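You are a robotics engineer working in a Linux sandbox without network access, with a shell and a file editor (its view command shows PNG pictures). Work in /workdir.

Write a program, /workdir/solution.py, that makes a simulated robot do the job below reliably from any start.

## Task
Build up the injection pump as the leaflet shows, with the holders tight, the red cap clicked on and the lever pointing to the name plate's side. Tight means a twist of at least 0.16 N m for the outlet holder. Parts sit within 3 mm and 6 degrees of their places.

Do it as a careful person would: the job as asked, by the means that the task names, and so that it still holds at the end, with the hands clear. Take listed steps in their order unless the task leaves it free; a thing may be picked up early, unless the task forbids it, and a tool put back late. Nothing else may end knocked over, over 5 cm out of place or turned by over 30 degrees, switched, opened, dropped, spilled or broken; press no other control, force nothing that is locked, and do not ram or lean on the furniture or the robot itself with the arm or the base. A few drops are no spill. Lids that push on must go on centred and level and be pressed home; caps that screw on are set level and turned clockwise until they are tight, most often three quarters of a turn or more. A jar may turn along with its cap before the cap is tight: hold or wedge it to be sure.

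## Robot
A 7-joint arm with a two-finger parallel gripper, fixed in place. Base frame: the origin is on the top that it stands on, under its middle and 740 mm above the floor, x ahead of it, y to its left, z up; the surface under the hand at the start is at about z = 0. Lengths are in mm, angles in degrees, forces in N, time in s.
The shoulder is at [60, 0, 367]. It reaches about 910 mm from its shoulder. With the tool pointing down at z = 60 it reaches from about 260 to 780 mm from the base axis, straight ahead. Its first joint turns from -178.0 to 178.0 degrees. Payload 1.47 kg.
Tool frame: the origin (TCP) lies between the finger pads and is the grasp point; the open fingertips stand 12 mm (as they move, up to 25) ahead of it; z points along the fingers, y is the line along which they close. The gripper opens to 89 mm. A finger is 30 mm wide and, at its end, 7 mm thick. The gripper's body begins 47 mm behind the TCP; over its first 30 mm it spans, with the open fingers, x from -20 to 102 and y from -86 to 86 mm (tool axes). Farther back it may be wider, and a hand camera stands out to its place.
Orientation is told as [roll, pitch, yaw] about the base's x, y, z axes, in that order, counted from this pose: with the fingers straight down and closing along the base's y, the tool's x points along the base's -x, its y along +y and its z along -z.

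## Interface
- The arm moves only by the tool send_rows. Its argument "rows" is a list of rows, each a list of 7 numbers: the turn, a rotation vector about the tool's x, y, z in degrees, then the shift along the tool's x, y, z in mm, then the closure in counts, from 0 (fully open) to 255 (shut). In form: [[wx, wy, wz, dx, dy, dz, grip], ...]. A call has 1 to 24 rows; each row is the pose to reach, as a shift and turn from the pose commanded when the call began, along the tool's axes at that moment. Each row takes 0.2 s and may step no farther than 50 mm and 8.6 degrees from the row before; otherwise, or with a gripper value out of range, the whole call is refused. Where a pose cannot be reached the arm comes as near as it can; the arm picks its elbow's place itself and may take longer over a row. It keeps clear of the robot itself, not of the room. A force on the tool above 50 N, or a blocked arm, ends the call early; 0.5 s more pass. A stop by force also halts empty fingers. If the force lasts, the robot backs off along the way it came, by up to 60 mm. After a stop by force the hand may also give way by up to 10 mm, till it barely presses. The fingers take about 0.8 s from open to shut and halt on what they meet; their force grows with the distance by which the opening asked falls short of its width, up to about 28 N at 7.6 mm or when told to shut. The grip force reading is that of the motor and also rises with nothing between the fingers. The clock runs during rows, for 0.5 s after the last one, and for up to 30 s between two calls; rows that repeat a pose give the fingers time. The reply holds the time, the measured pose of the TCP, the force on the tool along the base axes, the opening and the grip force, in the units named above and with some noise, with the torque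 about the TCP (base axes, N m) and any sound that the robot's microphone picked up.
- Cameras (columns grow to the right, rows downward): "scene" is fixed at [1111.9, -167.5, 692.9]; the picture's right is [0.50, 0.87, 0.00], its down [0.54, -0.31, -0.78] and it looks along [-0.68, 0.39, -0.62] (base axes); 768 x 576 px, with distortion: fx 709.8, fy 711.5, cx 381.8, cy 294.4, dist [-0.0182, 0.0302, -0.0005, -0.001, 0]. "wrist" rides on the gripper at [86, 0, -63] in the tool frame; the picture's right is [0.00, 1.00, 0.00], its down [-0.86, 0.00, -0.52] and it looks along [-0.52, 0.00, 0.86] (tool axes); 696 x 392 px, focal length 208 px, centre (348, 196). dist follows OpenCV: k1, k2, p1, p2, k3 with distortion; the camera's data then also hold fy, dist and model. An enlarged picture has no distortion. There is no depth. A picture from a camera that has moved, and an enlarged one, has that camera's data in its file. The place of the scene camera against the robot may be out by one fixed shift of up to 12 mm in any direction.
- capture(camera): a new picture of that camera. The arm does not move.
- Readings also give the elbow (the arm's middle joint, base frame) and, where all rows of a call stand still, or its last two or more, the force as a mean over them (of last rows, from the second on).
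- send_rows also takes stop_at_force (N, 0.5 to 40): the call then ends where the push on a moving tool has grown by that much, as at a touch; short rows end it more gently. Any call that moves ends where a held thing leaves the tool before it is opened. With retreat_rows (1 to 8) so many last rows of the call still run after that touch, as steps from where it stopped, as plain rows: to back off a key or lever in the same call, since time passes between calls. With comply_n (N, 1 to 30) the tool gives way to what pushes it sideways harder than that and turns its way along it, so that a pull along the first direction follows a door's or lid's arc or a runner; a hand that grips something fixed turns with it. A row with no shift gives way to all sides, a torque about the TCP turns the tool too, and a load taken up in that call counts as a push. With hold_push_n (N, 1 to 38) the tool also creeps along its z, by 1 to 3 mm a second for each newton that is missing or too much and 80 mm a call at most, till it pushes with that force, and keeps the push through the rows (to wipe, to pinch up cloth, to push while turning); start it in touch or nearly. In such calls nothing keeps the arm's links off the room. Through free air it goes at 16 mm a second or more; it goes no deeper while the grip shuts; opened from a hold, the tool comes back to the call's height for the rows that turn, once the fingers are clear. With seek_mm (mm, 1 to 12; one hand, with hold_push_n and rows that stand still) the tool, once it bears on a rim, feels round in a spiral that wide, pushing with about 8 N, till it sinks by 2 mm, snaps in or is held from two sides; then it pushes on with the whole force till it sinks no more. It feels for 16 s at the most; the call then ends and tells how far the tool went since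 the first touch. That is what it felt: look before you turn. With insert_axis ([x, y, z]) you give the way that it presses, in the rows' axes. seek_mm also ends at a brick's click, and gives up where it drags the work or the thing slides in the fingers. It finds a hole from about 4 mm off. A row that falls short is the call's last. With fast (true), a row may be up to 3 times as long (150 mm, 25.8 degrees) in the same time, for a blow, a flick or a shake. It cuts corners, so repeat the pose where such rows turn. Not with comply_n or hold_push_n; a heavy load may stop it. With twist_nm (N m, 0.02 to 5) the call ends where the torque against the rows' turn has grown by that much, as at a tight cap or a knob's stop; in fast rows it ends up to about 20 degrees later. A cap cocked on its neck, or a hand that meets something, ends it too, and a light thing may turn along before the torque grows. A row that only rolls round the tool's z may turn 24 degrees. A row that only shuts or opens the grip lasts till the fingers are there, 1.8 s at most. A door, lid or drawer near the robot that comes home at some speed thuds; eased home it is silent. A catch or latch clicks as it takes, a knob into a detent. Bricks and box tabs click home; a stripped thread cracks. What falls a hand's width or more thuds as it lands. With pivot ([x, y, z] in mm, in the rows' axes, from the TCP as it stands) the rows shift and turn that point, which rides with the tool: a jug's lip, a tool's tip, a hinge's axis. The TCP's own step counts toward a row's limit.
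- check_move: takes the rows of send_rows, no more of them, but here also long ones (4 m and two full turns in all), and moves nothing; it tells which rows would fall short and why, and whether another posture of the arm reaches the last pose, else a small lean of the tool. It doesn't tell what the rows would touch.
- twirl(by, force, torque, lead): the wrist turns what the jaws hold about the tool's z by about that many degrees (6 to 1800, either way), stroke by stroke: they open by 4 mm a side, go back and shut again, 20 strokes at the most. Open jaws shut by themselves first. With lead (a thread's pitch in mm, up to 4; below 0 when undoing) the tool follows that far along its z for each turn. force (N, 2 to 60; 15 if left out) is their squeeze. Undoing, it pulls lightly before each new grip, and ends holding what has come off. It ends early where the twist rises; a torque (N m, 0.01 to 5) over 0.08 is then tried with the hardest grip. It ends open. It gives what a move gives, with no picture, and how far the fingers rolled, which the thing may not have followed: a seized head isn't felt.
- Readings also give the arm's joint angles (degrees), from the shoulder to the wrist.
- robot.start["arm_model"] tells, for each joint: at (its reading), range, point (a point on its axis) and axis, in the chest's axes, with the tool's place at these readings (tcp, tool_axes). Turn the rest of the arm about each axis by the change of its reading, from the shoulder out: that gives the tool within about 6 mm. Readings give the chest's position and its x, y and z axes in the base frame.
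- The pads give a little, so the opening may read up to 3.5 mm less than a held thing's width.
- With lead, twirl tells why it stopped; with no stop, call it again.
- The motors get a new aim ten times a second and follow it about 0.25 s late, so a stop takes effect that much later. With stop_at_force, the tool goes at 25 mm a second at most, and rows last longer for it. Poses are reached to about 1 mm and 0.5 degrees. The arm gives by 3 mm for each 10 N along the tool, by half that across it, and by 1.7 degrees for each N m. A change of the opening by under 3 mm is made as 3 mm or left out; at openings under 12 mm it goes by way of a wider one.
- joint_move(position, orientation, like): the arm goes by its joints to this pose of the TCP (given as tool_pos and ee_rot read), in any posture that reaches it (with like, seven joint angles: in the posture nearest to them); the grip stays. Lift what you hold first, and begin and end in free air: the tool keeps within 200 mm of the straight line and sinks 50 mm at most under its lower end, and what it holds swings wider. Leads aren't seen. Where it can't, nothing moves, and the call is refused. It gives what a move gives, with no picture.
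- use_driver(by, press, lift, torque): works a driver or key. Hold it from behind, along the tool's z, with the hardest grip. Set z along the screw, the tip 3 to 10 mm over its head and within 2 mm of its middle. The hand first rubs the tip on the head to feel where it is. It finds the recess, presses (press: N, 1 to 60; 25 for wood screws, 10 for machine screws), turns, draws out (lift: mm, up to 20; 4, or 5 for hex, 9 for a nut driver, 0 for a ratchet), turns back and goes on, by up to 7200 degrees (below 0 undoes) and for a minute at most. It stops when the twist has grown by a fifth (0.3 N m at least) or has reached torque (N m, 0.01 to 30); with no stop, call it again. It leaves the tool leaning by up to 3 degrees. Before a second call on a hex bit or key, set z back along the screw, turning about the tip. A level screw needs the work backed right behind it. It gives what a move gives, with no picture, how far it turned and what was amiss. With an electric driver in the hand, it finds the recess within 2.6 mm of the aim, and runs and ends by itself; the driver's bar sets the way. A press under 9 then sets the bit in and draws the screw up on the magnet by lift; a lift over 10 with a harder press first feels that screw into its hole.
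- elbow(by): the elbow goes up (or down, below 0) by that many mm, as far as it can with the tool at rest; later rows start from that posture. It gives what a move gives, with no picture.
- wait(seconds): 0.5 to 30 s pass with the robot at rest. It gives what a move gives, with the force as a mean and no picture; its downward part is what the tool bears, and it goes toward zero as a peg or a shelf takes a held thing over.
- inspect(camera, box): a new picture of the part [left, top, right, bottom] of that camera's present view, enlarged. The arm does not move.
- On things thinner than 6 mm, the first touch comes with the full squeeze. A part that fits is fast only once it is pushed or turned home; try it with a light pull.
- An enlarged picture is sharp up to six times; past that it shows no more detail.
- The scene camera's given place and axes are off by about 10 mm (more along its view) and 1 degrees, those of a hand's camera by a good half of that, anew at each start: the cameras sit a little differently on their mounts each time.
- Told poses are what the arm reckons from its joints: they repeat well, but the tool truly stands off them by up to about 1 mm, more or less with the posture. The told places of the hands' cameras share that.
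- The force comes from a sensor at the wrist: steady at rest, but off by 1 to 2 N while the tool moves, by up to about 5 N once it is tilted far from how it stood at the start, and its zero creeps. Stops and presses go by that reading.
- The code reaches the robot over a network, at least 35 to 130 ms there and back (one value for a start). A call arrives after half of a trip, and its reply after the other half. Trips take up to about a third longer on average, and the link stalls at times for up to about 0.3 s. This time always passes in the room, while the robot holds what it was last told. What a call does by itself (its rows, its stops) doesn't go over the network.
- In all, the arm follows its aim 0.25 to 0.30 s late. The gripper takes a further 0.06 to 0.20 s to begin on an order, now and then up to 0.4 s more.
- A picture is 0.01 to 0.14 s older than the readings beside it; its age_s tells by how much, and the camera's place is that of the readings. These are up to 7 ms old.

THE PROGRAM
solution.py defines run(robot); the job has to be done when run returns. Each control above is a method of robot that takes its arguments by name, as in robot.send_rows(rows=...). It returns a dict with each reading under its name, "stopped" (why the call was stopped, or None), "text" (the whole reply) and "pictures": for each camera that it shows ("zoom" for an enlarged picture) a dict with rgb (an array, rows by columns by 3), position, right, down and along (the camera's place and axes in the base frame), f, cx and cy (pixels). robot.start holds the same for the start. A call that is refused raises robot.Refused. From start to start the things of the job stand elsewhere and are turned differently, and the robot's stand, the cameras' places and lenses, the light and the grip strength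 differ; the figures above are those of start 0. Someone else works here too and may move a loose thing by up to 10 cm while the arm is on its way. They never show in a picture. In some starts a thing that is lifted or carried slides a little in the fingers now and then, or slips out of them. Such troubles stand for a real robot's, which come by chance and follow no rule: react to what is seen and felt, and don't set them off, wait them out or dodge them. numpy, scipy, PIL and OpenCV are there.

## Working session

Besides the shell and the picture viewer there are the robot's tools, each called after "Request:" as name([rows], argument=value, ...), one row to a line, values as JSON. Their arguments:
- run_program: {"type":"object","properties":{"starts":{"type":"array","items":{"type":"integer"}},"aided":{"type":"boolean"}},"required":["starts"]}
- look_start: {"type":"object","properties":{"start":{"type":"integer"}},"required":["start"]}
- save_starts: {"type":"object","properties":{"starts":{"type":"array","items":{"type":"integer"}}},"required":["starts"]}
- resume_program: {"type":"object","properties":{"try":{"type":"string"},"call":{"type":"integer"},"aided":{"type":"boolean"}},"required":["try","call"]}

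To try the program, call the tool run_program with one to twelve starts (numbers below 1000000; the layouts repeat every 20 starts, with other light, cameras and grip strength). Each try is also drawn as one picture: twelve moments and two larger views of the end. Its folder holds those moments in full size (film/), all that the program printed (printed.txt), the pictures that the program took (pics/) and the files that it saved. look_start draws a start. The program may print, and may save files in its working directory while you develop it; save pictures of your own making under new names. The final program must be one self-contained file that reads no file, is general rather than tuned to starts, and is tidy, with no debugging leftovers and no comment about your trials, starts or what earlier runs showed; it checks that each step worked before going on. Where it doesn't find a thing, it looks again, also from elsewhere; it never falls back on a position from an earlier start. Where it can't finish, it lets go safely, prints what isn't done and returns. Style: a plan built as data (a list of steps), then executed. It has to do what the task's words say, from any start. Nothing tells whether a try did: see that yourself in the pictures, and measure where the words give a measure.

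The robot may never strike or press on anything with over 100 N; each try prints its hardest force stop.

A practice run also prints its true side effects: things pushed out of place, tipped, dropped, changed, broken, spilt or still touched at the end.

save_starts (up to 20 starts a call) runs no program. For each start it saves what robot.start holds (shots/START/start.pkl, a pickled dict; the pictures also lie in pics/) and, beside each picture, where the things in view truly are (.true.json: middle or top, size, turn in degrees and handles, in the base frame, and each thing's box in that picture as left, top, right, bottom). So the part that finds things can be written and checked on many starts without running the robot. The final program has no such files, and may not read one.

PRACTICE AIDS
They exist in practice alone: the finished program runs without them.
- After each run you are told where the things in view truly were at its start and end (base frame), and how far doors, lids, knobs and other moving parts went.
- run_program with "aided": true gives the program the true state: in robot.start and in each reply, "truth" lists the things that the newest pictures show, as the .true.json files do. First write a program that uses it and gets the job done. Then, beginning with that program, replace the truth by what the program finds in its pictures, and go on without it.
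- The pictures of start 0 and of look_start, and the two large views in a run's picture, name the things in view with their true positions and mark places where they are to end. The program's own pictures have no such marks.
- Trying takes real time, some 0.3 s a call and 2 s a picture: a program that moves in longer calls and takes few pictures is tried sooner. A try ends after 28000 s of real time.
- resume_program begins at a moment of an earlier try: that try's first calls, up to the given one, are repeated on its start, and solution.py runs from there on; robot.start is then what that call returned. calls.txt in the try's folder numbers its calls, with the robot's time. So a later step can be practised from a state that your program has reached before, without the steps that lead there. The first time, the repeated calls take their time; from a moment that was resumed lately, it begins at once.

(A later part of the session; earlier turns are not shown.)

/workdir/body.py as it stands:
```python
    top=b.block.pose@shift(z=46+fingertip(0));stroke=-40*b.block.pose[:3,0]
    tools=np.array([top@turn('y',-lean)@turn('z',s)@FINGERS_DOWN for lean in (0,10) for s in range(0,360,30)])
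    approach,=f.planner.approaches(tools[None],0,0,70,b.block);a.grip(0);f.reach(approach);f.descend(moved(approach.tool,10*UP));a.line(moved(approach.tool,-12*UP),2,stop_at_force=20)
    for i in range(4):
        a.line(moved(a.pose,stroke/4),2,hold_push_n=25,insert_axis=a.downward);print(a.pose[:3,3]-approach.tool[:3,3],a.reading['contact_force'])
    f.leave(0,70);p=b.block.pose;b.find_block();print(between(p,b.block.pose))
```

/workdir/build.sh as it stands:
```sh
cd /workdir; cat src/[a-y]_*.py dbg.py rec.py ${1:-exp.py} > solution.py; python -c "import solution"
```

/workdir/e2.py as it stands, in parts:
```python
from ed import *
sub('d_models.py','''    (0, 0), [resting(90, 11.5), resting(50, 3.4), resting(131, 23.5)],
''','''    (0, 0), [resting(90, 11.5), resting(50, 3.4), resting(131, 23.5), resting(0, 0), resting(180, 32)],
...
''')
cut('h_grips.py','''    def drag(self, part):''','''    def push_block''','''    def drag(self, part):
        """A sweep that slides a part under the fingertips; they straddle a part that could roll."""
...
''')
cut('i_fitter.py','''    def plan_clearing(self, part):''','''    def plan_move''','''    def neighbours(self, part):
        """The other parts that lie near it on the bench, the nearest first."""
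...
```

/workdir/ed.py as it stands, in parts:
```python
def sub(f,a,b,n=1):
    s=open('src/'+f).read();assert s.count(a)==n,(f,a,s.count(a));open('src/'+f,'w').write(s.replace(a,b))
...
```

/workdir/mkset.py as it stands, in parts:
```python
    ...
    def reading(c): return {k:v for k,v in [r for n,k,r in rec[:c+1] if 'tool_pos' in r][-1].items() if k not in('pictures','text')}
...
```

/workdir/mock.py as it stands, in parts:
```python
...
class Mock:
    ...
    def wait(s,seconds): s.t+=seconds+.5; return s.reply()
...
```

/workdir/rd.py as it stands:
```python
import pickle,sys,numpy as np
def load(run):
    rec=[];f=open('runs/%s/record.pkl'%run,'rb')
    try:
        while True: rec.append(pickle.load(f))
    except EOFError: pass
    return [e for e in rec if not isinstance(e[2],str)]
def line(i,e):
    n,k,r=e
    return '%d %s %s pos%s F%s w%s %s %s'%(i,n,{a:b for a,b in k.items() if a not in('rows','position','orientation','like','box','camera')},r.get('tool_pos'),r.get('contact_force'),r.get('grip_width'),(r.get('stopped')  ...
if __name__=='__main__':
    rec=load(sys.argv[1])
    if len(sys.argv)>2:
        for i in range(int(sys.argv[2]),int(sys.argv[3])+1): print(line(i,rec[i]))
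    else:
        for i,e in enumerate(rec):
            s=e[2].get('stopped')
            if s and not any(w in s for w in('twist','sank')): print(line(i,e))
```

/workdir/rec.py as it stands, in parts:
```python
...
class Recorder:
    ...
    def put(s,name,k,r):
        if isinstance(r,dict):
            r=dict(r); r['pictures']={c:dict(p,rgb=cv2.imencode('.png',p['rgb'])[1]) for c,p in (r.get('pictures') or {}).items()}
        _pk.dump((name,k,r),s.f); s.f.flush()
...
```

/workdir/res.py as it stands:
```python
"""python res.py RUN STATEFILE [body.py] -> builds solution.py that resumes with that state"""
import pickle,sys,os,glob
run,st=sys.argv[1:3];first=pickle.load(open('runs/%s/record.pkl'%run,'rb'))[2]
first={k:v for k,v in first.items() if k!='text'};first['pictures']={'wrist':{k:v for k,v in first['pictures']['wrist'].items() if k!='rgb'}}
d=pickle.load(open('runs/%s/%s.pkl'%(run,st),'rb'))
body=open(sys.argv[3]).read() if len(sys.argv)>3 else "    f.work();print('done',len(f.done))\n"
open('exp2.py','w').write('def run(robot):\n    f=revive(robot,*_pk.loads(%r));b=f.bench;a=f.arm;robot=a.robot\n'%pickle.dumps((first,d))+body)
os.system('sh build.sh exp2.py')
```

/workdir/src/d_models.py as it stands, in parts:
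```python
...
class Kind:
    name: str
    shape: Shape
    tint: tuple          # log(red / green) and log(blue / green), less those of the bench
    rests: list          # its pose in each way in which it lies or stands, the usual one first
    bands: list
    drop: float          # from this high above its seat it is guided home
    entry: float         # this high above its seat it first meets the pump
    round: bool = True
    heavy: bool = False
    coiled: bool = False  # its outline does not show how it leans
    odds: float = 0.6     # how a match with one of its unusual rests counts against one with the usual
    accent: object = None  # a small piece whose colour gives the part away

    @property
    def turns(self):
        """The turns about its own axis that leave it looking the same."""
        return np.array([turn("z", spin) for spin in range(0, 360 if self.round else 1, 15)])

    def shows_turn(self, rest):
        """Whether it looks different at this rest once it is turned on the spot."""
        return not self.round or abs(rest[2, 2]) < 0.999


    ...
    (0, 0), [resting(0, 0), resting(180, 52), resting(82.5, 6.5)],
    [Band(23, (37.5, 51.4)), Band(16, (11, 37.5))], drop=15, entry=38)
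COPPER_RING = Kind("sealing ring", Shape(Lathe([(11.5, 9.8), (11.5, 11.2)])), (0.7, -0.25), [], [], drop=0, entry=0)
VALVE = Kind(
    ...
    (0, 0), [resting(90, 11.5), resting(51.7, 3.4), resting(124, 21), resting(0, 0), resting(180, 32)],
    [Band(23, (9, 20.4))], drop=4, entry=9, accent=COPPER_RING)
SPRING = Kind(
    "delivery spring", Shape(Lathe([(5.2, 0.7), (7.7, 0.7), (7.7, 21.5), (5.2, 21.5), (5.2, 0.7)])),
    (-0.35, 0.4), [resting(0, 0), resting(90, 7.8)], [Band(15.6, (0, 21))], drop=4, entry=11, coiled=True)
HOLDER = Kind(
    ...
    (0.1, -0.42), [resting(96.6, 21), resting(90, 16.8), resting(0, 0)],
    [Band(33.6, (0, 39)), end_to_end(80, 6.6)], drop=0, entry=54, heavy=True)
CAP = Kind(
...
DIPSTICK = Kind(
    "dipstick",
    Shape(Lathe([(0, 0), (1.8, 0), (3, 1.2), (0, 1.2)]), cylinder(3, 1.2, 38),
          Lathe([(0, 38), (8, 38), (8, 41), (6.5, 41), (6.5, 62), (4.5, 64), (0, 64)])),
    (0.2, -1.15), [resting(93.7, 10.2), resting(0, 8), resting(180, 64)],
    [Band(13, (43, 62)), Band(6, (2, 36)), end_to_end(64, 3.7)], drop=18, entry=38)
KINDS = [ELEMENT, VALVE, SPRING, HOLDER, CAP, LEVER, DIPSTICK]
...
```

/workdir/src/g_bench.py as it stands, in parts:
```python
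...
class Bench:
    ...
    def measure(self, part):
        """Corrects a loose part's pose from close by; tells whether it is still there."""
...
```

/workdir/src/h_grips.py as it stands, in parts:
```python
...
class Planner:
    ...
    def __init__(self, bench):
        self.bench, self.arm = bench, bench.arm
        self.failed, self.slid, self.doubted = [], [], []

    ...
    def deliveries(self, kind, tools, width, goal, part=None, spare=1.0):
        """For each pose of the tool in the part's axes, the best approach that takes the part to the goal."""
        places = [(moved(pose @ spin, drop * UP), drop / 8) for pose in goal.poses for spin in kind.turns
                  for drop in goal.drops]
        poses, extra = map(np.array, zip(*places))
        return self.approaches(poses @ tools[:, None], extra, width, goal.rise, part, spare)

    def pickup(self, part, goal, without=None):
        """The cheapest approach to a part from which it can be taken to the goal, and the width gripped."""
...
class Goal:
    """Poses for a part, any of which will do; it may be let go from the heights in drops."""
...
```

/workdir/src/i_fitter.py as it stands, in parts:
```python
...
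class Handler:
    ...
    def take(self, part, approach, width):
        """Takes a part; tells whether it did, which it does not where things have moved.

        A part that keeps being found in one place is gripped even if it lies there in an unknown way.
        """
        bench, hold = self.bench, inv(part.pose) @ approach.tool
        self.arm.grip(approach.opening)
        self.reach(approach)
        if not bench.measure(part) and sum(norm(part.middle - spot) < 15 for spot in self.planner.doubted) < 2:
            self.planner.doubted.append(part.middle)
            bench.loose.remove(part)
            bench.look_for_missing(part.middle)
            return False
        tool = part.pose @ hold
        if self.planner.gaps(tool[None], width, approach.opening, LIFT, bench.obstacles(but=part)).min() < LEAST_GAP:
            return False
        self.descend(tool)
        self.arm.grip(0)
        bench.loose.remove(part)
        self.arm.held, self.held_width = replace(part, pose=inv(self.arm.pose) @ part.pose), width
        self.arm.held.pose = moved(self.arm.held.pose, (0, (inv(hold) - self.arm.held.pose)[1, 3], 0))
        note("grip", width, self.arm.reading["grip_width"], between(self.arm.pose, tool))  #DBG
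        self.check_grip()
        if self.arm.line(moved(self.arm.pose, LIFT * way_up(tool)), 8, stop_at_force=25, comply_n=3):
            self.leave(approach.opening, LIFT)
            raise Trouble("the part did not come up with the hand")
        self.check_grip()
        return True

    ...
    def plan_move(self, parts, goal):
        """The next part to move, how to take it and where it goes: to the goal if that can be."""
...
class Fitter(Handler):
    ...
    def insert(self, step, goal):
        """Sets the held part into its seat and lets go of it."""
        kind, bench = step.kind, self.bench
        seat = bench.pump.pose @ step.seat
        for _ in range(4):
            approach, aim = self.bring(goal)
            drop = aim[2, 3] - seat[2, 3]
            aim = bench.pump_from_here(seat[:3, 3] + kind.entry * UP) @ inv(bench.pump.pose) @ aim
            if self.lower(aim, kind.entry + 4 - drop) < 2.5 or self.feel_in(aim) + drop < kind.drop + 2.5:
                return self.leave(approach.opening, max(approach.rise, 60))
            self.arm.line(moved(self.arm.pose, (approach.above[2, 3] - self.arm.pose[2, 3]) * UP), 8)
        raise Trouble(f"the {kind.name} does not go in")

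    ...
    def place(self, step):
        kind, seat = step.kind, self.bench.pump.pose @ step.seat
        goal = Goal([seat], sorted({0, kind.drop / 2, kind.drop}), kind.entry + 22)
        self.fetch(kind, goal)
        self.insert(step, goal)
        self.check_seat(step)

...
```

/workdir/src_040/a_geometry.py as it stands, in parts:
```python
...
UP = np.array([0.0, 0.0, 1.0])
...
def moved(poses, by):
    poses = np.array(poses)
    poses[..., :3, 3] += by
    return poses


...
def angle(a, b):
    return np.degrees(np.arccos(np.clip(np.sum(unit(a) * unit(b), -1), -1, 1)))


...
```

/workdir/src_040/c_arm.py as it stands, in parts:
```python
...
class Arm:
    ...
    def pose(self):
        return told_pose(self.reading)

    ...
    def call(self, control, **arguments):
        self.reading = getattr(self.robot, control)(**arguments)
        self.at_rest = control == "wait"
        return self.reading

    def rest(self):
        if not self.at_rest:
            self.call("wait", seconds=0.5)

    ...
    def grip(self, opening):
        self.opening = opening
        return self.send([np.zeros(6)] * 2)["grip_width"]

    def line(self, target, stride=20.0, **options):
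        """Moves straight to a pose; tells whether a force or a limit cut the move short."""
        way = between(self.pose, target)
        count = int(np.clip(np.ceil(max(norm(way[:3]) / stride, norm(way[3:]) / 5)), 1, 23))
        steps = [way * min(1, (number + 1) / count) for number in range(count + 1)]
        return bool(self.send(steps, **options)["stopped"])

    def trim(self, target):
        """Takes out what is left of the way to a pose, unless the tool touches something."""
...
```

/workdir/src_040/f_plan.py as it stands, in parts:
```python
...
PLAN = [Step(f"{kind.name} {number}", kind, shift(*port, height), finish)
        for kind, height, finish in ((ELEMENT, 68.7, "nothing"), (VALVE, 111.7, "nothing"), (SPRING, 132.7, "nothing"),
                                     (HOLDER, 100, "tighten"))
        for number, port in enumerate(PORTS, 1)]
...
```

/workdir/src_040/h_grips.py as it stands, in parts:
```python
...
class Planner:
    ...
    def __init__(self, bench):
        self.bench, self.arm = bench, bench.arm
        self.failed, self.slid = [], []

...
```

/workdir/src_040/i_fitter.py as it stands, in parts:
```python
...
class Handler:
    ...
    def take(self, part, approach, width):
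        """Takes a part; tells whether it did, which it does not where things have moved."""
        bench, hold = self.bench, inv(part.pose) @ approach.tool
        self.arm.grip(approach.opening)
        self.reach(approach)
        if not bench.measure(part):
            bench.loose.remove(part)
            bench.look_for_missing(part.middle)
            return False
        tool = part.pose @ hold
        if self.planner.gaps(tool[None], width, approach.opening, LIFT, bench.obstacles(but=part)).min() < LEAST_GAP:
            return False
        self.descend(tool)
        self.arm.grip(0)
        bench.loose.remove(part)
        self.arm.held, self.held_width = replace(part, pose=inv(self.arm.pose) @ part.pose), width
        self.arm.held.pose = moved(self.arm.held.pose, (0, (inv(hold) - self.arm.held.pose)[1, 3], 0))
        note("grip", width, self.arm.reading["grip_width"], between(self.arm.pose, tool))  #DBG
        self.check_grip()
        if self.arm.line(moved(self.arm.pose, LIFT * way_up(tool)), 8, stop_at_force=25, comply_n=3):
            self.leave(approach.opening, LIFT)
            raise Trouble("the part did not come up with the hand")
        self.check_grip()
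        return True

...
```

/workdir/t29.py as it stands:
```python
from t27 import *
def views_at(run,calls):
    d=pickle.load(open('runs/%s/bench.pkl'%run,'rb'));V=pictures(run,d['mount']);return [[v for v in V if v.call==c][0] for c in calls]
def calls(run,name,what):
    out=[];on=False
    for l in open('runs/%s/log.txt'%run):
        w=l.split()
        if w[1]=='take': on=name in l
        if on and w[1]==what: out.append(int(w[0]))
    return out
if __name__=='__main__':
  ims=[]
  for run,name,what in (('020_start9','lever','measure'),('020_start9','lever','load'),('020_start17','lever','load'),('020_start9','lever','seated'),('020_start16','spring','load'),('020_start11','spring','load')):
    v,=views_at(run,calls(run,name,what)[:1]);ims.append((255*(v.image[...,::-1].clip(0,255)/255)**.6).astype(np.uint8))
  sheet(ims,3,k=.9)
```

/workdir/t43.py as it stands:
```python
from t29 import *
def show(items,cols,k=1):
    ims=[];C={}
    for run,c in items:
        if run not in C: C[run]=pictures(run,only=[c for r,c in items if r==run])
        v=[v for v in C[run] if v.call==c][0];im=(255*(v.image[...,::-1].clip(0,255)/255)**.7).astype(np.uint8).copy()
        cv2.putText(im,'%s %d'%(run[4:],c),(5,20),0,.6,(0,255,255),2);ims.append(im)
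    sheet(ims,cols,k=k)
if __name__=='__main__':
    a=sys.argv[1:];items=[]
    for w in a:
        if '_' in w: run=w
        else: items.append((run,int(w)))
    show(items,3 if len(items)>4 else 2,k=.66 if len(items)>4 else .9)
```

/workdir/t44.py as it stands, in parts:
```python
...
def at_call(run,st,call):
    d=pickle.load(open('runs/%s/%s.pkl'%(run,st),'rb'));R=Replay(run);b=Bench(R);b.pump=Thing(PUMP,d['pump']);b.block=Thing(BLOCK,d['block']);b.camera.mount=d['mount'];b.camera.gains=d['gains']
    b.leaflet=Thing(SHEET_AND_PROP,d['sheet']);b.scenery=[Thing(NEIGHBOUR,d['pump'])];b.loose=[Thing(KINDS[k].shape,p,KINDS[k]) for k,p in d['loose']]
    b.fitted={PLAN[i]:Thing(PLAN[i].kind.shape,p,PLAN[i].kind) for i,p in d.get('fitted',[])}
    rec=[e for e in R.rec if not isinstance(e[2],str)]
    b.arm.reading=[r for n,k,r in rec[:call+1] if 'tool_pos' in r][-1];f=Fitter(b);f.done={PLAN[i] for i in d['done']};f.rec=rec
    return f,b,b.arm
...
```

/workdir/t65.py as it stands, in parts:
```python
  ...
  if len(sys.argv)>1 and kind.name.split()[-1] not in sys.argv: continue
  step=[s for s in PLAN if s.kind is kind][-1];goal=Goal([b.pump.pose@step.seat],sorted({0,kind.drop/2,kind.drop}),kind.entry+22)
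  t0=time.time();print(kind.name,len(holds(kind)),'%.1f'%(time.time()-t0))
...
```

View /workdir/my/a.png

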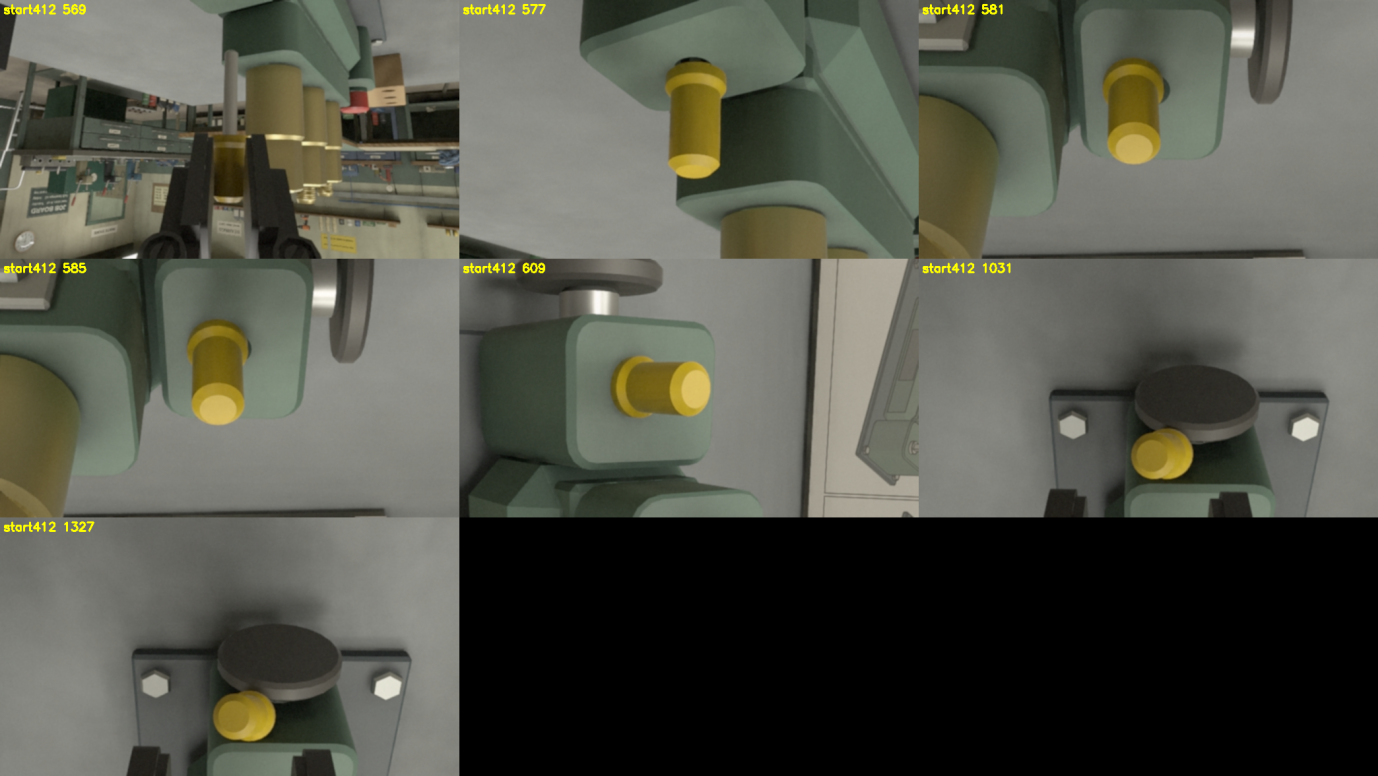

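```bash
cd /workdir && python - <<'EOF'
from ed import *
sub('h_grips.py','self.failed, self.slid, self.doubted = [], [], []','self.failed, self.slid = [], []')
sub('i_fitter.py','''        """Takes a part; tells whether it did, which it does not where things have moved.

        A part that keeps being found in one place is gripped even if it lies there in an unknown way.
        """
''','''        """Takes a part; tells whether it did, which it does not where things have moved."""
''')
sub('i_fitter.py','''        if not bench.measure(part) and sum(norm(part.middle - spot) < 15 for spot in self.planner.doubted) < 2:
            self.planner.doubted.append(part.middle)
''','''        if not bench.measure(part):
''')
EOF
cat > t79.py <<'EOF'
import glob,sys,re
from rd import load
for run in sorted(glob.glob('runs/028_*')+glob.glob('runs/033_*')+glob.glob('runs/041_*')):
    L=open(run+'/log.txt').read().split('\n');on=False;row=[]
    for l in L:
        w=l.split()
        if len(w)<2: continue
        if w[1]=='==': on='dipstick' in l
        if on and w[1]=='bring': br=w[2:5]
        if on and w[1]=='lower': c=int(w[0]);lo=l
        if on and w[1]=='seated': row=[c,br,l[5:60]];break
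    if row:
        r=load(run[5:])[row[0]][2];print(run[5:],r['tool_pos'][2],r['grip_width'],row[1],row[2])
EOF
python t79.py
```

```text
028_start201 102.0 12.7 ['2.7', 'tilt', '45'] seated 0.87 [-0.47 -0.27  0.78 -0.17 -0.1  -0.  ] e 0.8
028_start202 102.6 12.7 ['2.7', 'tilt', '45'] seated 0.88 [-0.33  0.04 -0.1  -0.18 -0.32 -0.  ] e 0.8
028_start203 109.4 12.9 ['5.8', 'tilt', '90'] seated 0.86 [ 0.44  0.83  0.18  0.3  -0.41 -0.  ] e 0.6
028_start204 103.5 12.9 ['2.7', 'tilt', '45'] seated 0.85 [ 0.13 -0.11  0.29 -0.16 -0.24  0.  ] e 0.7
028_start205 96.8 12.8 ['3.1', 'tilt', '60'] seated 0.90 [ 0.28 -0.03  0.36 -0.32 -0.61 -0.  ] e 0.7
028_start206 96.5 12.8 ['3.0', 'tilt', '60'] seated 0.81 [-0.76  0.03  0.2  -0.64 -0.52 -0.  ] e 0.8
028_start207 110.4 12.9 ['6.1', 'tilt', '90'] seated 0.80 [ 0.27  0.54  0.41  0.34 -0.18  0.  ] e 0.7
028_start209 100.5 12.8 ['1.7', 'tilt', '30'] seated 0.82 [ 0.48  0.15  1.07 -0.32 -0.13  0.  ] e 0.7
028_start211 100.4 12.8 ['3.1', 'tilt', '60'] seated 0.79 [-0.82 -1.38  0.09  0.22 -0.33 -0.01] e 0.8
028_start214 110.4 12.9 ['5.8', 'tilt', '90'] seated 0.86 [-0.8  -0.04  0.61  0.03  0.12  0.  ] e 0.7
033_start300 103.5 12.7 ['2.7', 'tilt', '45'] seated 0.88 [-0.04 -0.16 -0.39 -0.13 -0.5   0.  ] e 0.7
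033_start302 91.9 12.8 ['5.1', 'tilt', '75'] seated 0.83 [ 0.02  0.54 -0.29  0.81 -0.25  0.  ] e 0.7
033_start305 97.9 12.9 ['3.1', 'tilt', '60'] seated 0.88 [ 0.9  -0.1   0.37 -0.19 -0.68  0.  ] e 0.8
033_start308 100.2 12.8 ['1.0', 'tilt', '0'] seated 0.87 [ 0.26 -0.35  0.64 -0.05 -0.09 -0.  ] e 0.7
033_start310 37.2 32.9 ['1.0', 'tilt', '0'] seated 0.11 [-0.05  0.03 -2.88  0.04 -0.03 -0.  ] e 0.0
033_start312 102.8 12.8 ['2.7', 'tilt', '45'] seated 0.88 [-0.53 -0.14  0.28 -0.03 -0.14  0.  ] e 0.7
033_start315 353.0 8.1 ['2.7', 'tilt', '45'] seated 0.07 [-0.06 -0.08 -2.69  0.07 -0.33 -0.  ] e 0.0
033_start316 102.9 13.0 ['2.7', 'tilt', '45'] seated 0.86 [-0.29  0.13  0.06 -0.16 -0.28  0.  ] e 0.7
033_start317 103.6 12.7 ['2.7', 'tilt', '45'] seated 0.87 [-0.1  -0.04  0.03 -0.07 -0.11  0.  ] e 0.7
033_start318 99.3 12.8 ['1.8', 'tilt', '30'] seated 0.87 [-0.14  0.53  0.13  0.04 -0.01  0.  ] e 0.8
033_start319 105.1 12.7 ['3.2', 'tilt', '30'] seated 0.87 [-0.27 -0.6   0.18 -0.19 -0.06  0.  ] e 0.8
041_start406 96.8 12.8 ['3.0', 'tilt', '60'] seated 0.86 [ 0.05 -0.49 -0.5  -0.58 -0.81 -0.  ] e 0.7
041_start408 99.9 12.7 ['1.0', 'tilt', '0'] seated 0.86 [ 1.15  0.29  1.57 -0.12 -0.42  0.  ] e 0.7
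041_start409 100.0 12.7 ['1.7', 'tilt', '30'] seated 0.87 [-0.21  0.39  0.14 -0.03 -0.12  0.  ] e 0.7Traceback (most recent call last):
  File "/workdir/t79.py", line 13, in <module>
    r=load(run[5:])[row[0]][2];print(run[5:],r['tool_pos'][2],r['grip_width'],row[1],row[2])
                                             ~^^^^^^^^^^^^
KeyError: 'tool_pos'
```

```bash
cd /workdir && python - <<'EOF'
from rd import load
rec=load('041_start412')
calls=[(n,k) for n,k,r in rec[571:575]]
open('solution.py','w').write('''
def run(robot):
    def show(tag,r):
        t=robot.capture(camera='wrist')['truth'];t=t['things'] if isinstance(t,dict) else t
        print(tag,r.get('tool_pos'),r.get('contact_force'),r.get('heard'),[{k:v for k,v in x.items() if k not in('box','name')} for x in t if x['name']=='dipstick'])
    show('start',robot.start)
    for n,k in %r:
        show(n,getattr(robot,n)(**k))
    for i in range(5): show('wait',robot.wait(seconds=2))
'''%calls)
for i in range(563,573): print(i,rec[i][0],rec[i][2].get('heard'),rec[i][2].get('torque'))
EOF
sed -n 566,576p runs/041_start412/calls.txt | cut -c1-100
```

```text
563 send_rows None [-0.27, -0.15, 0.33]
564 send_rows None [-0.27, -0.16, 0.32]
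565 joint_move None [-0.29, -0.17, 0.33]
566 joint_move None [0.37, -0.17, 0.39]
567 joint_move None [0.33, -0.15, 0.37]
568 wait None [0.33, -0.15, 0.35]
569 inspect None None
570 inspect None None
571 send_rows None [0.35, -0.14, 0.38]
572 send_rows None [0.36, -0.11, 0.37]
566 1291.7 s joint_move
567 1292.8 s joint_move
568 1293.9 s wait
569 1293.9 s inspect
570 1294.1 s inspect
571 1296.2 s send_rows
572 1300.4 s send_rows
573 1301.6 s send_rows
574 1303.6 s send_rows
575 1304.7 s wait
576 1304.7 s inspect
```

Request:
resume_program(try="041_start412", call=570, aided=true)

```text
start 412: the program ran to its end; ended at 1317 s after 19 calls; force stops 0; side effects: none; picture: runs/042_start412/film.png
truly, at the start (base frame, mm): pumping element middle [701.0, 344.0, 26.0], turned -11.0 degrees; delivery valve middle [540.0, 325.0, 53.0], turned 0.0 degrees; delivery spring middle [540.0, 275.0, 57.0], turned 0.0 degrees; pumping element middle [403.0, 172.0, 26.0], turned -121.0 degrees; delivery valve middle [590.0, 325.0, 53.0], turned 0.0 degrees; delivery spring middle [590.0, 275.0, 57.0], turned 0.0 degrees; pumping element middle [622.0, 119.0, 26.0], turned -130.0 degrees; delivery valve middle [640.0, 325.0, 53.0], turned 0.0 degrees; delivery spring middle [640.0, 275.0, 57.0], turned 0.0 degrees; dipstick middle [696.0, 398.0, 8.0], turned 33.0 degrees; speed lever middle [475.0, 193.0, 8.0], turned -5.0 degrees; outlet holder middle [180.0, 92.0, 17.0], turned -49.0 degrees; outlet holder middle [306.0, 112.0, 17.0], turned -31.0 degrees; outlet holder middle [250.0, 201.0, 17.0], turned -155.0 degrees; breather cap middle [478.0, 372.0, 10.0], turned 128.0 degrees; pump parts block middle [590.0, 300.0, 27.0], turned 0.0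 degrees
truly, at the end (base frame, mm): dipstick middle [178.0, 325.0, 60.0], turned 51.0 degrees; speed lever middle [418.0, 285.0, 79.0], turned -1.0 degrees; outlet holder middle [348.0, 325.0, 133.0], turned -29.0 degrees; outlet holder middle [232.0, 325.0, 133.0], turned -89.0 degrees; outlet holder middle [290.0, 325.0, 133.0], turned -87.0 degrees; breather cap middle [418.0, 345.0, 81.0], turned -173.0 degrees; pump nut middle [5.0, 300.0, 90.0], turned 0.0 degrees; pump end plate middle [-55.0, 300.0, 81.0], turned 0.0 degrees; leaflet middle [315.0, 558.0, 133.0], turned 3.0 degrees; pump nut middle [-115.0, 300.0, 90.0], turned 0.0 degrees; leaflet middle [-145.0, 539.0, 133.0], turned 0.0 degrees
start [157.3, 336.5, 162.8] [-2.0, -2.6, 0.4] None [{'centre': [178.0, 326.0, 129.0], 'size': [16.0, 16.0, 64.0], 'yaw': 46.0, 'tilt': 0, 'foot_top_z': [97.0, 161.0]}]
send_rows [158.7, 335.6, 134.8] [-1.9, -2.7, 0.4] None [{'centre': [179.0, 325.0, 102.0], 'size': [16.0, 16.0, 64.0], 'yaw': 46.0, 'tilt': 0, 'foot_top_z': [70.0, 134.0]}]
send_rows [157.9, 336.0, 102.2] [-2.1, -2.6, 0.5] None [{'centre': [178.0, 325.0, 69.0], 'size': [16.0, 16.0, 64.0], 'yaw': 47.0, 'tilt': 0, 'foot_top_z': [37.0, 101.0]}]
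send_rows [157.9, 336.0, 102.2] [-2.0, -2.6, 0.6] None [{'centre': [178.0, 325.0, 60.0], 'size': [16.0, 16.0, 64.0], 'yaw': 51.0, 'tilt': 0, 'foot_top_z': [28.0, 92.0]}]
send_rows [158.3, 336.3, 162.0] [-1.9, -2.6, 0.4] None [{'centre': [178.0, 325.0, 60.0], 'size': [16.0, 16.0, 64.0], 'yaw': 51.0, 'tilt': 0, 'foot_top_z': [28.0, 92.0]}]
wait [158.3, 336.5, 161.9] [-1.9, -2.6, 0.5] None [{'centre': [178.0, 325.0, 60.0], 'size': [16.0, 16.0, 64.0], 'yaw': 51.0, 'tilt': 0, 'foot_top_z': [28.0, 92.0]}]
wait [158.3, 336.5, 161.9] [-1.9, -2.7, 0.4] None [{'centre': [178.0, 325.0, 60.0], 'size': [16.0, 16.0, 64.0], 'yaw': 51.0, 'tilt': 0, 'foot_top_z': [28.0, 92.0]}]
wait [158.2, 336.5, 161.9] [-1.9, -2.6, 0.5] None [{'centre': [178.0, 325.0, 60.0], 'size': [16.0, 16.0, 64.0], 'yaw': 51.0, 'tilt': 0, 'foot_top_z': [28.0, 92.0]}]
wait [158.3, 336.5, 161.9] [-1.8, -2.6, 0.4] None [{'centre': [178.0, 325.0, 60.0], 'size': [16.0, 16.0, 64.0], 'yaw': 51.0, 'tilt': 0, 'foot_top_z': [28.0, 92.0]}]
wait [158.2, 336.5, 161.9] [-1.8, -2.6, 0.5] None [{'centre': [178.0, 325.0, 60.0], 'size': [16.0, 16.0, 64.0], 'yaw': 51.0, 'tilt': 0, 'foot_top_z': [28.0, 92.0]}]
```

```bash
cd /workdir && cat > body5.py <<'EOF'
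    rng=np.random.default_rng(SEED);a.opening=0
    def dip():
        t=robot.r.capture(camera='wrist')['truth'];t=t['things'] if isinstance(t,dict) else t
        t=[x for x in t if x['name']=='dipstick'];return (t[0]['centre'],t[0]['tilt']) if t else None
    a.line(moved(a.pose,-33*UP),4);home=moved(a.pose,-4*UP);a.grip(24);print(dip(),home[:3,3]);bad=0
    for i in range(N):
        a.line(home);a.trim(home);a.grip(0);h=rng.choice(HS);off=np.r_[rng.uniform(-1,1,2)*OFF,h]
        a.line(moved(home,off),4,stop_at_force=8,comply_n=2);F=a.reading['contact_force'];a.grip(24);a.rest();d=dip()
        if not d or norm(np.subtract(d[0],(178,325,60)))>1.2 or d[1]>2:
            print(i,'h',h,off.round(1),F,d);a.call('wait',seconds=3);d=dip();print('   later',d);bad+=1
            if not d or norm(np.subtract(d[0],(178,325,60)))>1.5: break
    print('cycles',i+1,'bad',bad)
EOF
(echo "    SEED,N,HS,OFF=1,80,(9,18),1.2"; cat body5.py) > body6.py; ls runs/041_start412/state5*; python res.py 041_start412 state534 body6.py
```

```text
runs/041_start412/state534.pkl
```

Request:
resume_program(try="041_start412", call=571, aided=true)

```text
start 412: the program ran to its end; ended at 1487 s after 174 calls; force stops 0; side effects: none; picture: runs/043_start412/film.png
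truly, at the start (base frame, mm): pumping element middle [701.0, 344.0, 26.0], turned -11.0 degrees; delivery valve middle [540.0, 325.0, 53.0], turned 0.0 degrees; delivery spring middle [540.0, 275.0, 57.0], turned 0.0 degrees; pumping element middle [403.0, 172.0, 26.0], turned -121.0 degrees; delivery valve middle [590.0, 325.0, 53.0], turned 0.0 degrees; delivery spring middle [590.0, 275.0, 57.0], turned 0.0 degrees; pumping element middle [622.0, 119.0, 26.0], turned -130.0 degrees; delivery valve middle [640.0, 325.0, 53.0], turned 0.0 degrees; delivery spring middle [640.0, 275.0, 57.0], turned 0.0 degrees; dipstick middle [696.0, 398.0, 8.0], turned 33.0 degrees; speed lever middle [475.0, 193.0, 8.0], turned -5.0 degrees; outlet holder middle [180.0, 92.0, 17.0], turned -49.0 degrees; outlet holder middle [306.0, 112.0, 17.0], turned -31.0 degrees; outlet holder middle [250.0, 201.0, 17.0], turned -155.0 degrees; breather cap middle [478.0, 372.0, 10.0], turned 128.0 degrees; pump parts block middle [590.0, 300.0, 27.0], turned 0.0 degrees
truly, at the end (base frame, mm): dipstick middle [183.0, 323.0, 60.0], turned 106.0 degrees; speed lever middle [418.0, 285.0, 79.0], turned -1.0 degrees; outlet holder middle [348.0, 325.0, 133.0], turned -29.0 degrees; outlet holder middle [232.0, 325.0, 133.0], turned -89.0 degrees; outlet holder middle [290.0, 325.0, 133.0], turned -87.0 degrees; breather cap middle [418.0, 345.0, 81.0], turned -173.0 degrees; pump nut middle [5.0, 300.0, 90.0], turned 0.0 degrees; pump end plate middle [-55.0, 300.0, 81.0], turned 0.0 degrees; leaflet middle [315.0, 558.0, 133.0], turned 3.0 degrees; pump nut middle [-115.0, 300.0, 90.0], turned 0.0 degrees; leaflet middle [-145.0, 539.0, 133.0], turned 0.0 degrees; pump parts block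 middle [590.0, 300.0, 27.0], turned 0.0 degrees
([178.0, 325.0, 60.0], 0) [158.5 335.6  98.5]
22 h 9 [0.9 0.9 9. ] [-3.7, -3.2, 0.0] ([183.0, 327.0, 60.0], 3)
   later ([183.0, 323.0, 60.0], 2)
cycles 23 bad 1
```

```bash
cd /workdir && (echo "    SEED,N,HS,OFF=2,160,(0.5,3),1.2"; cat body5.py) > body6.py; python res.py 041_start412 state534 body6.py
```

```text
(no output)
```

Request:
resume_program(try="041_start412", call=571, aided=true)

```text
start 412: the program ran to its end; ended at 2513 s after 1226 calls; force stops 0; side effects: none; picture: runs/044_start412/film.png
truly, at the start (base frame, mm): pumping element middle [701.0, 344.0, 26.0], turned -11.0 degrees; delivery valve middle [540.0, 325.0, 53.0], turned 0.0 degrees; delivery spring middle [540.0, 275.0, 57.0], turned 0.0 degrees; pumping element middle [403.0, 172.0, 26.0], turned -121.0 degrees; delivery valve middle [590.0, 325.0, 53.0], turned 0.0 degrees; delivery spring middle [590.0, 275.0, 57.0], turned 0.0 degrees; pumping element middle [622.0, 119.0, 26.0], turned -130.0 degrees; delivery valve middle [640.0, 325.0, 53.0], turned 0.0 degrees; delivery spring middle [640.0, 275.0, 57.0], turned 0.0 degrees; dipstick middle [696.0, 398.0, 8.0], turned 33.0 degrees; speed lever middle [475.0, 193.0, 8.0], turned -5.0 degrees; outlet holder middle [180.0, 92.0, 17.0], turned -49.0 degrees; outlet holder middle [306.0, 112.0, 17.0], turned -31.0 degrees; outlet holder middle [250.0, 201.0, 17.0], turned -155.0 degrees; breather cap middle [478.0, 372.0, 10.0], turned 128.0 degrees; pump parts block middle [590.0, 300.0, 27.0], turned 0.0 degrees
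truly, at the end (base frame, mm): dipstick middle [178.0, 325.0, 60.0], turned 55.0 degrees; speed lever middle [418.0, 285.0, 79.0], turned -1.0 degrees; outlet holder middle [348.0, 325.0, 133.0], turned -29.0 degrees; outlet holder middle [232.0, 325.0, 133.0], turned -89.0 degrees; outlet holder middle [290.0, 325.0, 133.0], turned -87.0 degrees; breather cap middle [418.0, 345.0, 81.0], turned -173.0 degrees; pump nut middle [5.0, 300.0, 90.0], turned 0.0 degrees; pump end plate middle [-55.0, 300.0, 81.0], turned 0.0 degrees; leaflet middle [315.0, 558.0, 133.0], turned 3.0 degrees; pump nut middle [-115.0, 300.0, 90.0], turned 0.0 degrees; leaflet middle [-145.0, 539.0, 133.0], turned 0.0 degrees; pump parts block middle [590.0, 300.0, 27.0], turned 0.0 degrees
([178.0, 325.0, 60.0], 0) [158.5 335.6  98.5]
cycles 160 bad 0
```

```bash
cd /workdir && python - <<'EOF'
from ed import *
sub('d_models.py','''    drop: float          # from this high above its seat it is guided home
''','''    drops: tuple         # from these heights above its seat it is guided home
''')
for a,b in (('drop=15,','drops=(0, 4, 9, 15),'),('[], [], drop=0,','[], [], drops=(),'),('drop=4, entry=9','drops=(0, 2, 4), entry=9'),('drop=4, entry=11','drops=(0, 2, 4), entry=11'),
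  ('drop=0, entry=54','drops=(0,), entry=54'),('drop=2,','drops=(0, 2),'),('drop=6,','drops=(0, 3, 6),'),('drop=18,','drops=(0, 3, 6, 11, 18),')): sub('d_models.py',a,b)
sub('h_grips.py','''        places = [(moved(pose @ spin, drop * UP), drop / 8) for pose in goal.poses for spin in kind.turns
                  for drop in goal.drops]
''','''        places = [(moved(pose @ spin, drop * UP), drop / 8 + (drop / 6) ** 2) for pose in goal.poses
                  for spin in kind.turns for drop in goal.drops]
''')
sub('i_fitter.py','+ drop < kind.drop + 2.5','+ drop < max(kind.drops) + 2.5')
sub('i_fitter.py','Goal([seat], sorted({0, kind.drop / 2, kind.drop}), kind.entry + 22)','Goal([seat], kind.drops, kind.entry + 22)')
EOF
sed -i 's/sorted({0,kind.drop\/2,kind.drop})/kind.drops/' t65.py
cat > t80.py <<'EOF'
from t44 import *
import sys
runs=sorted(glob.glob('runs/041_*')+glob.glob('runs/028_*'))[int(sys.argv[1])::2]
for run in runs:
    run=run[5:];cs=[int(l.split()[0]) for l in open('runs/%s/log.txt'%run) if 'take dipstick' in l and 'direct' in l];st=[int(l.split()[0]) for l in open('runs/%s/log.txt'%run) if '== dipstick' in l]
    if not cs: continue
    f,b,a=at_call(run,'state%d'%st[0],st[0]);kind=DIPSTICK;seat=b.pump.pose@PLAN[-1].seat;goal=Goal([seat],kind.drops,kind.entry+22)
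    part=[p for p in b.loose if p.kind is kind][0];t0=time.time();m=f.planner.pickup(part,goal)
    if not m: print(run,'no direct','%.0f s'%(time.time()-t0));continue
    hold=inv(part.pose)@m[0].tool;put,=f.planner.deliveries(kind,hold[None],m[1],goal,part,0)
    print(run,'cost %.1f tilt %.0f w %.0f drop %.1f  %.0f s'%(m[0].cost,angle(hold[:3,2],-UP),m[1],(put.tool@inv(hold))[2,3]-seat[2,3],time.time()-t0),flush=True)
EOF
(OMP_NUM_THREADS=1 timeout 550 python t80.py 0 > my/o0.txt 2>&1 &  OMP_NUM_THREADS=1 timeout 550 python t80.py 1 > my/o1.txt 2>&1; wait); cat my/o0.txt my/o1.txt
```

```text
028_start201 no direct 5 s
028_start203 no direct 4 s
028_start205 cost 8.6 tilt 60 w 13 drop 3.0  14 s
028_start207 cost 22.7 tilt 90 w 13 drop 18.0  7 s
028_start211 cost 9.4 tilt 60 w 13 drop 6.0  10 s
041_start406 no direct 3 s
041_start408 cost 2.5 tilt 0 w 13 drop 0.0  2 s
041_start412 no direct 5 s
041_start414 cost 8.9 tilt 90 w 13 drop -0.0  3 s
041_start416 no direct 5 s
028_start202 no direct 3 s
028_start204 no direct 4 s
028_start206 no direct 3 s
028_start209 cost 6.6 tilt 30 w 13 drop 0.0  15 s
028_start214 cost 19.6 tilt 90 w 13 drop 18.0  3 s
041_start409 cost 6.5 tilt 30 w 13 drop -0.0  15 s
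041_start411 cost 9.5 tilt 60 w 13 drop 6.0  10 s
041_start413 no direct 5 s
041_start415 cost 6.7 tilt 30 w 13 drop 0.0  14 s
041_start417 no direct 5 s
```

```bash
cd /workdir && sed -i 's/drops=(0, 3, 6, 11, 18)/drops=(0, 2, 4)/' src/d_models.py && cat > t80.py <<'EOF'
from t44 import *
import sys
runs=sorted(glob.glob('runs/041_*')+glob.glob('runs/028_*'))[int(sys.argv[1])::2]
for run in runs:
    run=run[5:];cs=[int(l.split()[0]) for l in open('runs/%s/log.txt'%run) if 'take dipstick' in l and 'direct' in l];st=[int(l.split()[0]) for l in open('runs/%s/log.txt'%run) if '== dipstick' in l]
    if not cs: continue
    f,b,a=at_call(run,'state%d'%st[0],st[0]);kind=DIPSTICK;seat=b.pump.pose@PLAN[-1].seat;goal=Goal([seat],kind.drops,kind.entry+22)
    part=[p for p in b.loose if p.kind is kind][0];t0=time.time();mv=f.plan_move([part],goal);tag='direct'
    if not mv: print(run,'none','%.0f s'%(time.time()-t0));continue
    m=mv[1]
    if mv[2] is not goal: part.pose=mv[2].poses[0];m=f.planner.pickup(part,goal);tag='relay %.1f'%mv[1][0].cost
    if not m: print(run,tag,'then none');continue
    hold=inv(part.pose)@m[0].tool;put,=f.planner.deliveries(kind,hold[None],m[1],goal,part,0)
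    print(run,tag,'cost %.1f tilt %.0f w %.0f drop %.1f  %.0f s'%(m[0].cost,angle(hold[:3,2],-UP),m[1],(put.tool@inv(hold))[2,3]-seat[2,3],time.time()-t0),flush=True)
EOF
(OMP_NUM_THREADS=1 timeout 570 python t80.py 0 > my/o0.txt 2>&1 &  OMP_NUM_THREADS=1 timeout 570 python t80.py 1 > my/o1.txt 2>&1; wait); cat my/o0.txt my/o1.txt
```

```text
028_start201 relay 5.5 cost 7.9 tilt 45 w 13 drop 4.0  29 s
028_start203 relay 5.4 cost 7.8 tilt 45 w 13 drop 4.0  55 s
028_start205 direct cost 8.5 tilt 60 w 13 drop 4.0  11 s
028_start207 relay 3.9 cost 7.8 tilt 45 w 13 drop 4.0  28 s
028_start211 relay 3.4 cost 6.7 tilt 30 w 13 drop -0.0  24 s
041_start406 relay 7.0 cost 6.5 tilt 30 w 13 drop -0.0  90 s
041_start408 direct cost 2.5 tilt 0 w 13 drop 0.0  1 s
041_start412 relay 6.6 cost 7.8 tilt 45 w 13 drop 4.0  31 s
041_start414 direct cost 8.9 tilt 90 w 13 drop -0.0  3 s
041_start416 relay 6.8 cost 7.8 tilt 45 w 13 drop 4.0  29 s
028_start202 none 122 s
028_start204 relay 5.1 cost 7.8 tilt 45 w 13 drop 4.0  26 s
028_start206 relay 7.0 cost 6.6 tilt 30 w 13 drop 0.0  88 s
028_start209 direct cost 6.6 tilt 30 w 13 drop 0.0  10 s
028_start214 relay 5.5 cost 7.8 tilt 45 w 13 drop 4.0  26 s
041_start409 direct cost 6.5 tilt 30 w 13 drop -0.0  10 s
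041_start411 relay 3.3 cost 6.7 tilt 30 w 13 drop -0.0  26 s
041_start413 relay 4.8 cost 7.9 tilt 45 w 13 drop 4.0  29 s
041_start415 direct cost 6.7 tilt 30 w 13 drop 0.0  10 s
041_start417 relay 4.4 cost 7.8 tilt 45 w 13 drop 4.0  27 s
```

```bash
cd /workdir && python t43.py 041_start407 4 18 64 67 70 60
```

```text
Traceback (most recent call last):
  File "/workdir/t43.py", line 14, in <module>
    show(items,3 if len(items)>4 else 2,k=.66 if len(items)>4 else .9)
    ~~~~^^^^^^^^^^^^^^^^^^^^^^^^^^^^^^^^^^^^^^^^^^^^^^^^^^^^^^^^^^^^^^
  File "/workdir/t43.py", line 6, in show
    v=[v for v in C[run] if v.call==c][0];im=(255*(v.image[...,::-1].clip(0,255)/255)**.7).astype(np.uint8).copy()
      ~~~~~~~~~~~~~~~~~~~~~~~~~~~~~~~~^^^
IndexError: list index out of range
```

View /workdir/my/a.png

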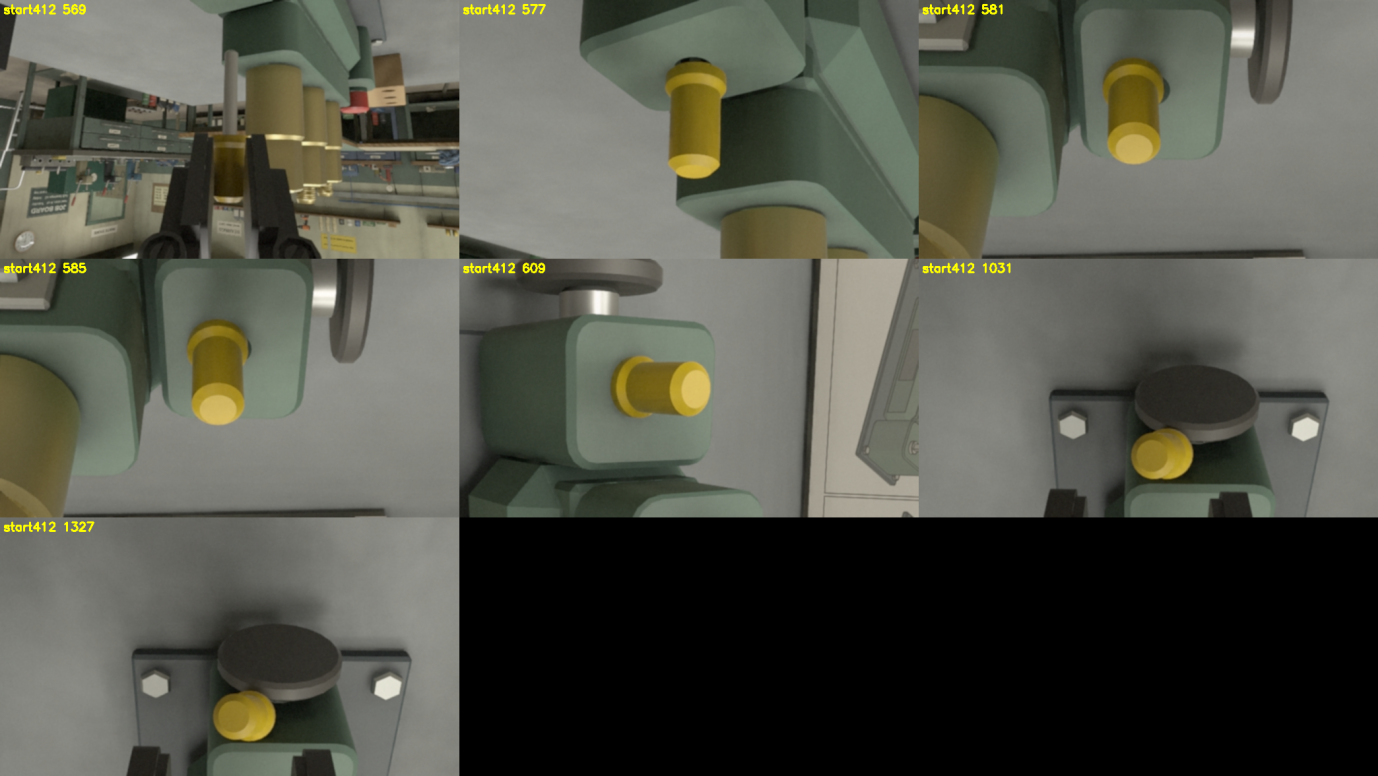

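```bash
cd /workdir && python rd.py 041_start407 0 70 | grep inspect | cut -d' ' -f1 | tr '\n' ' '; python t43.py 041_start407 5 8 9 10 64 67
```

```text
5 8 9 10 11 15 16 17 18 21 22 23 27 28 29 32 33 34 37 38 39 43 44 45 48 49 50 53 54 55 58 59 60 61 64 67 70 
```

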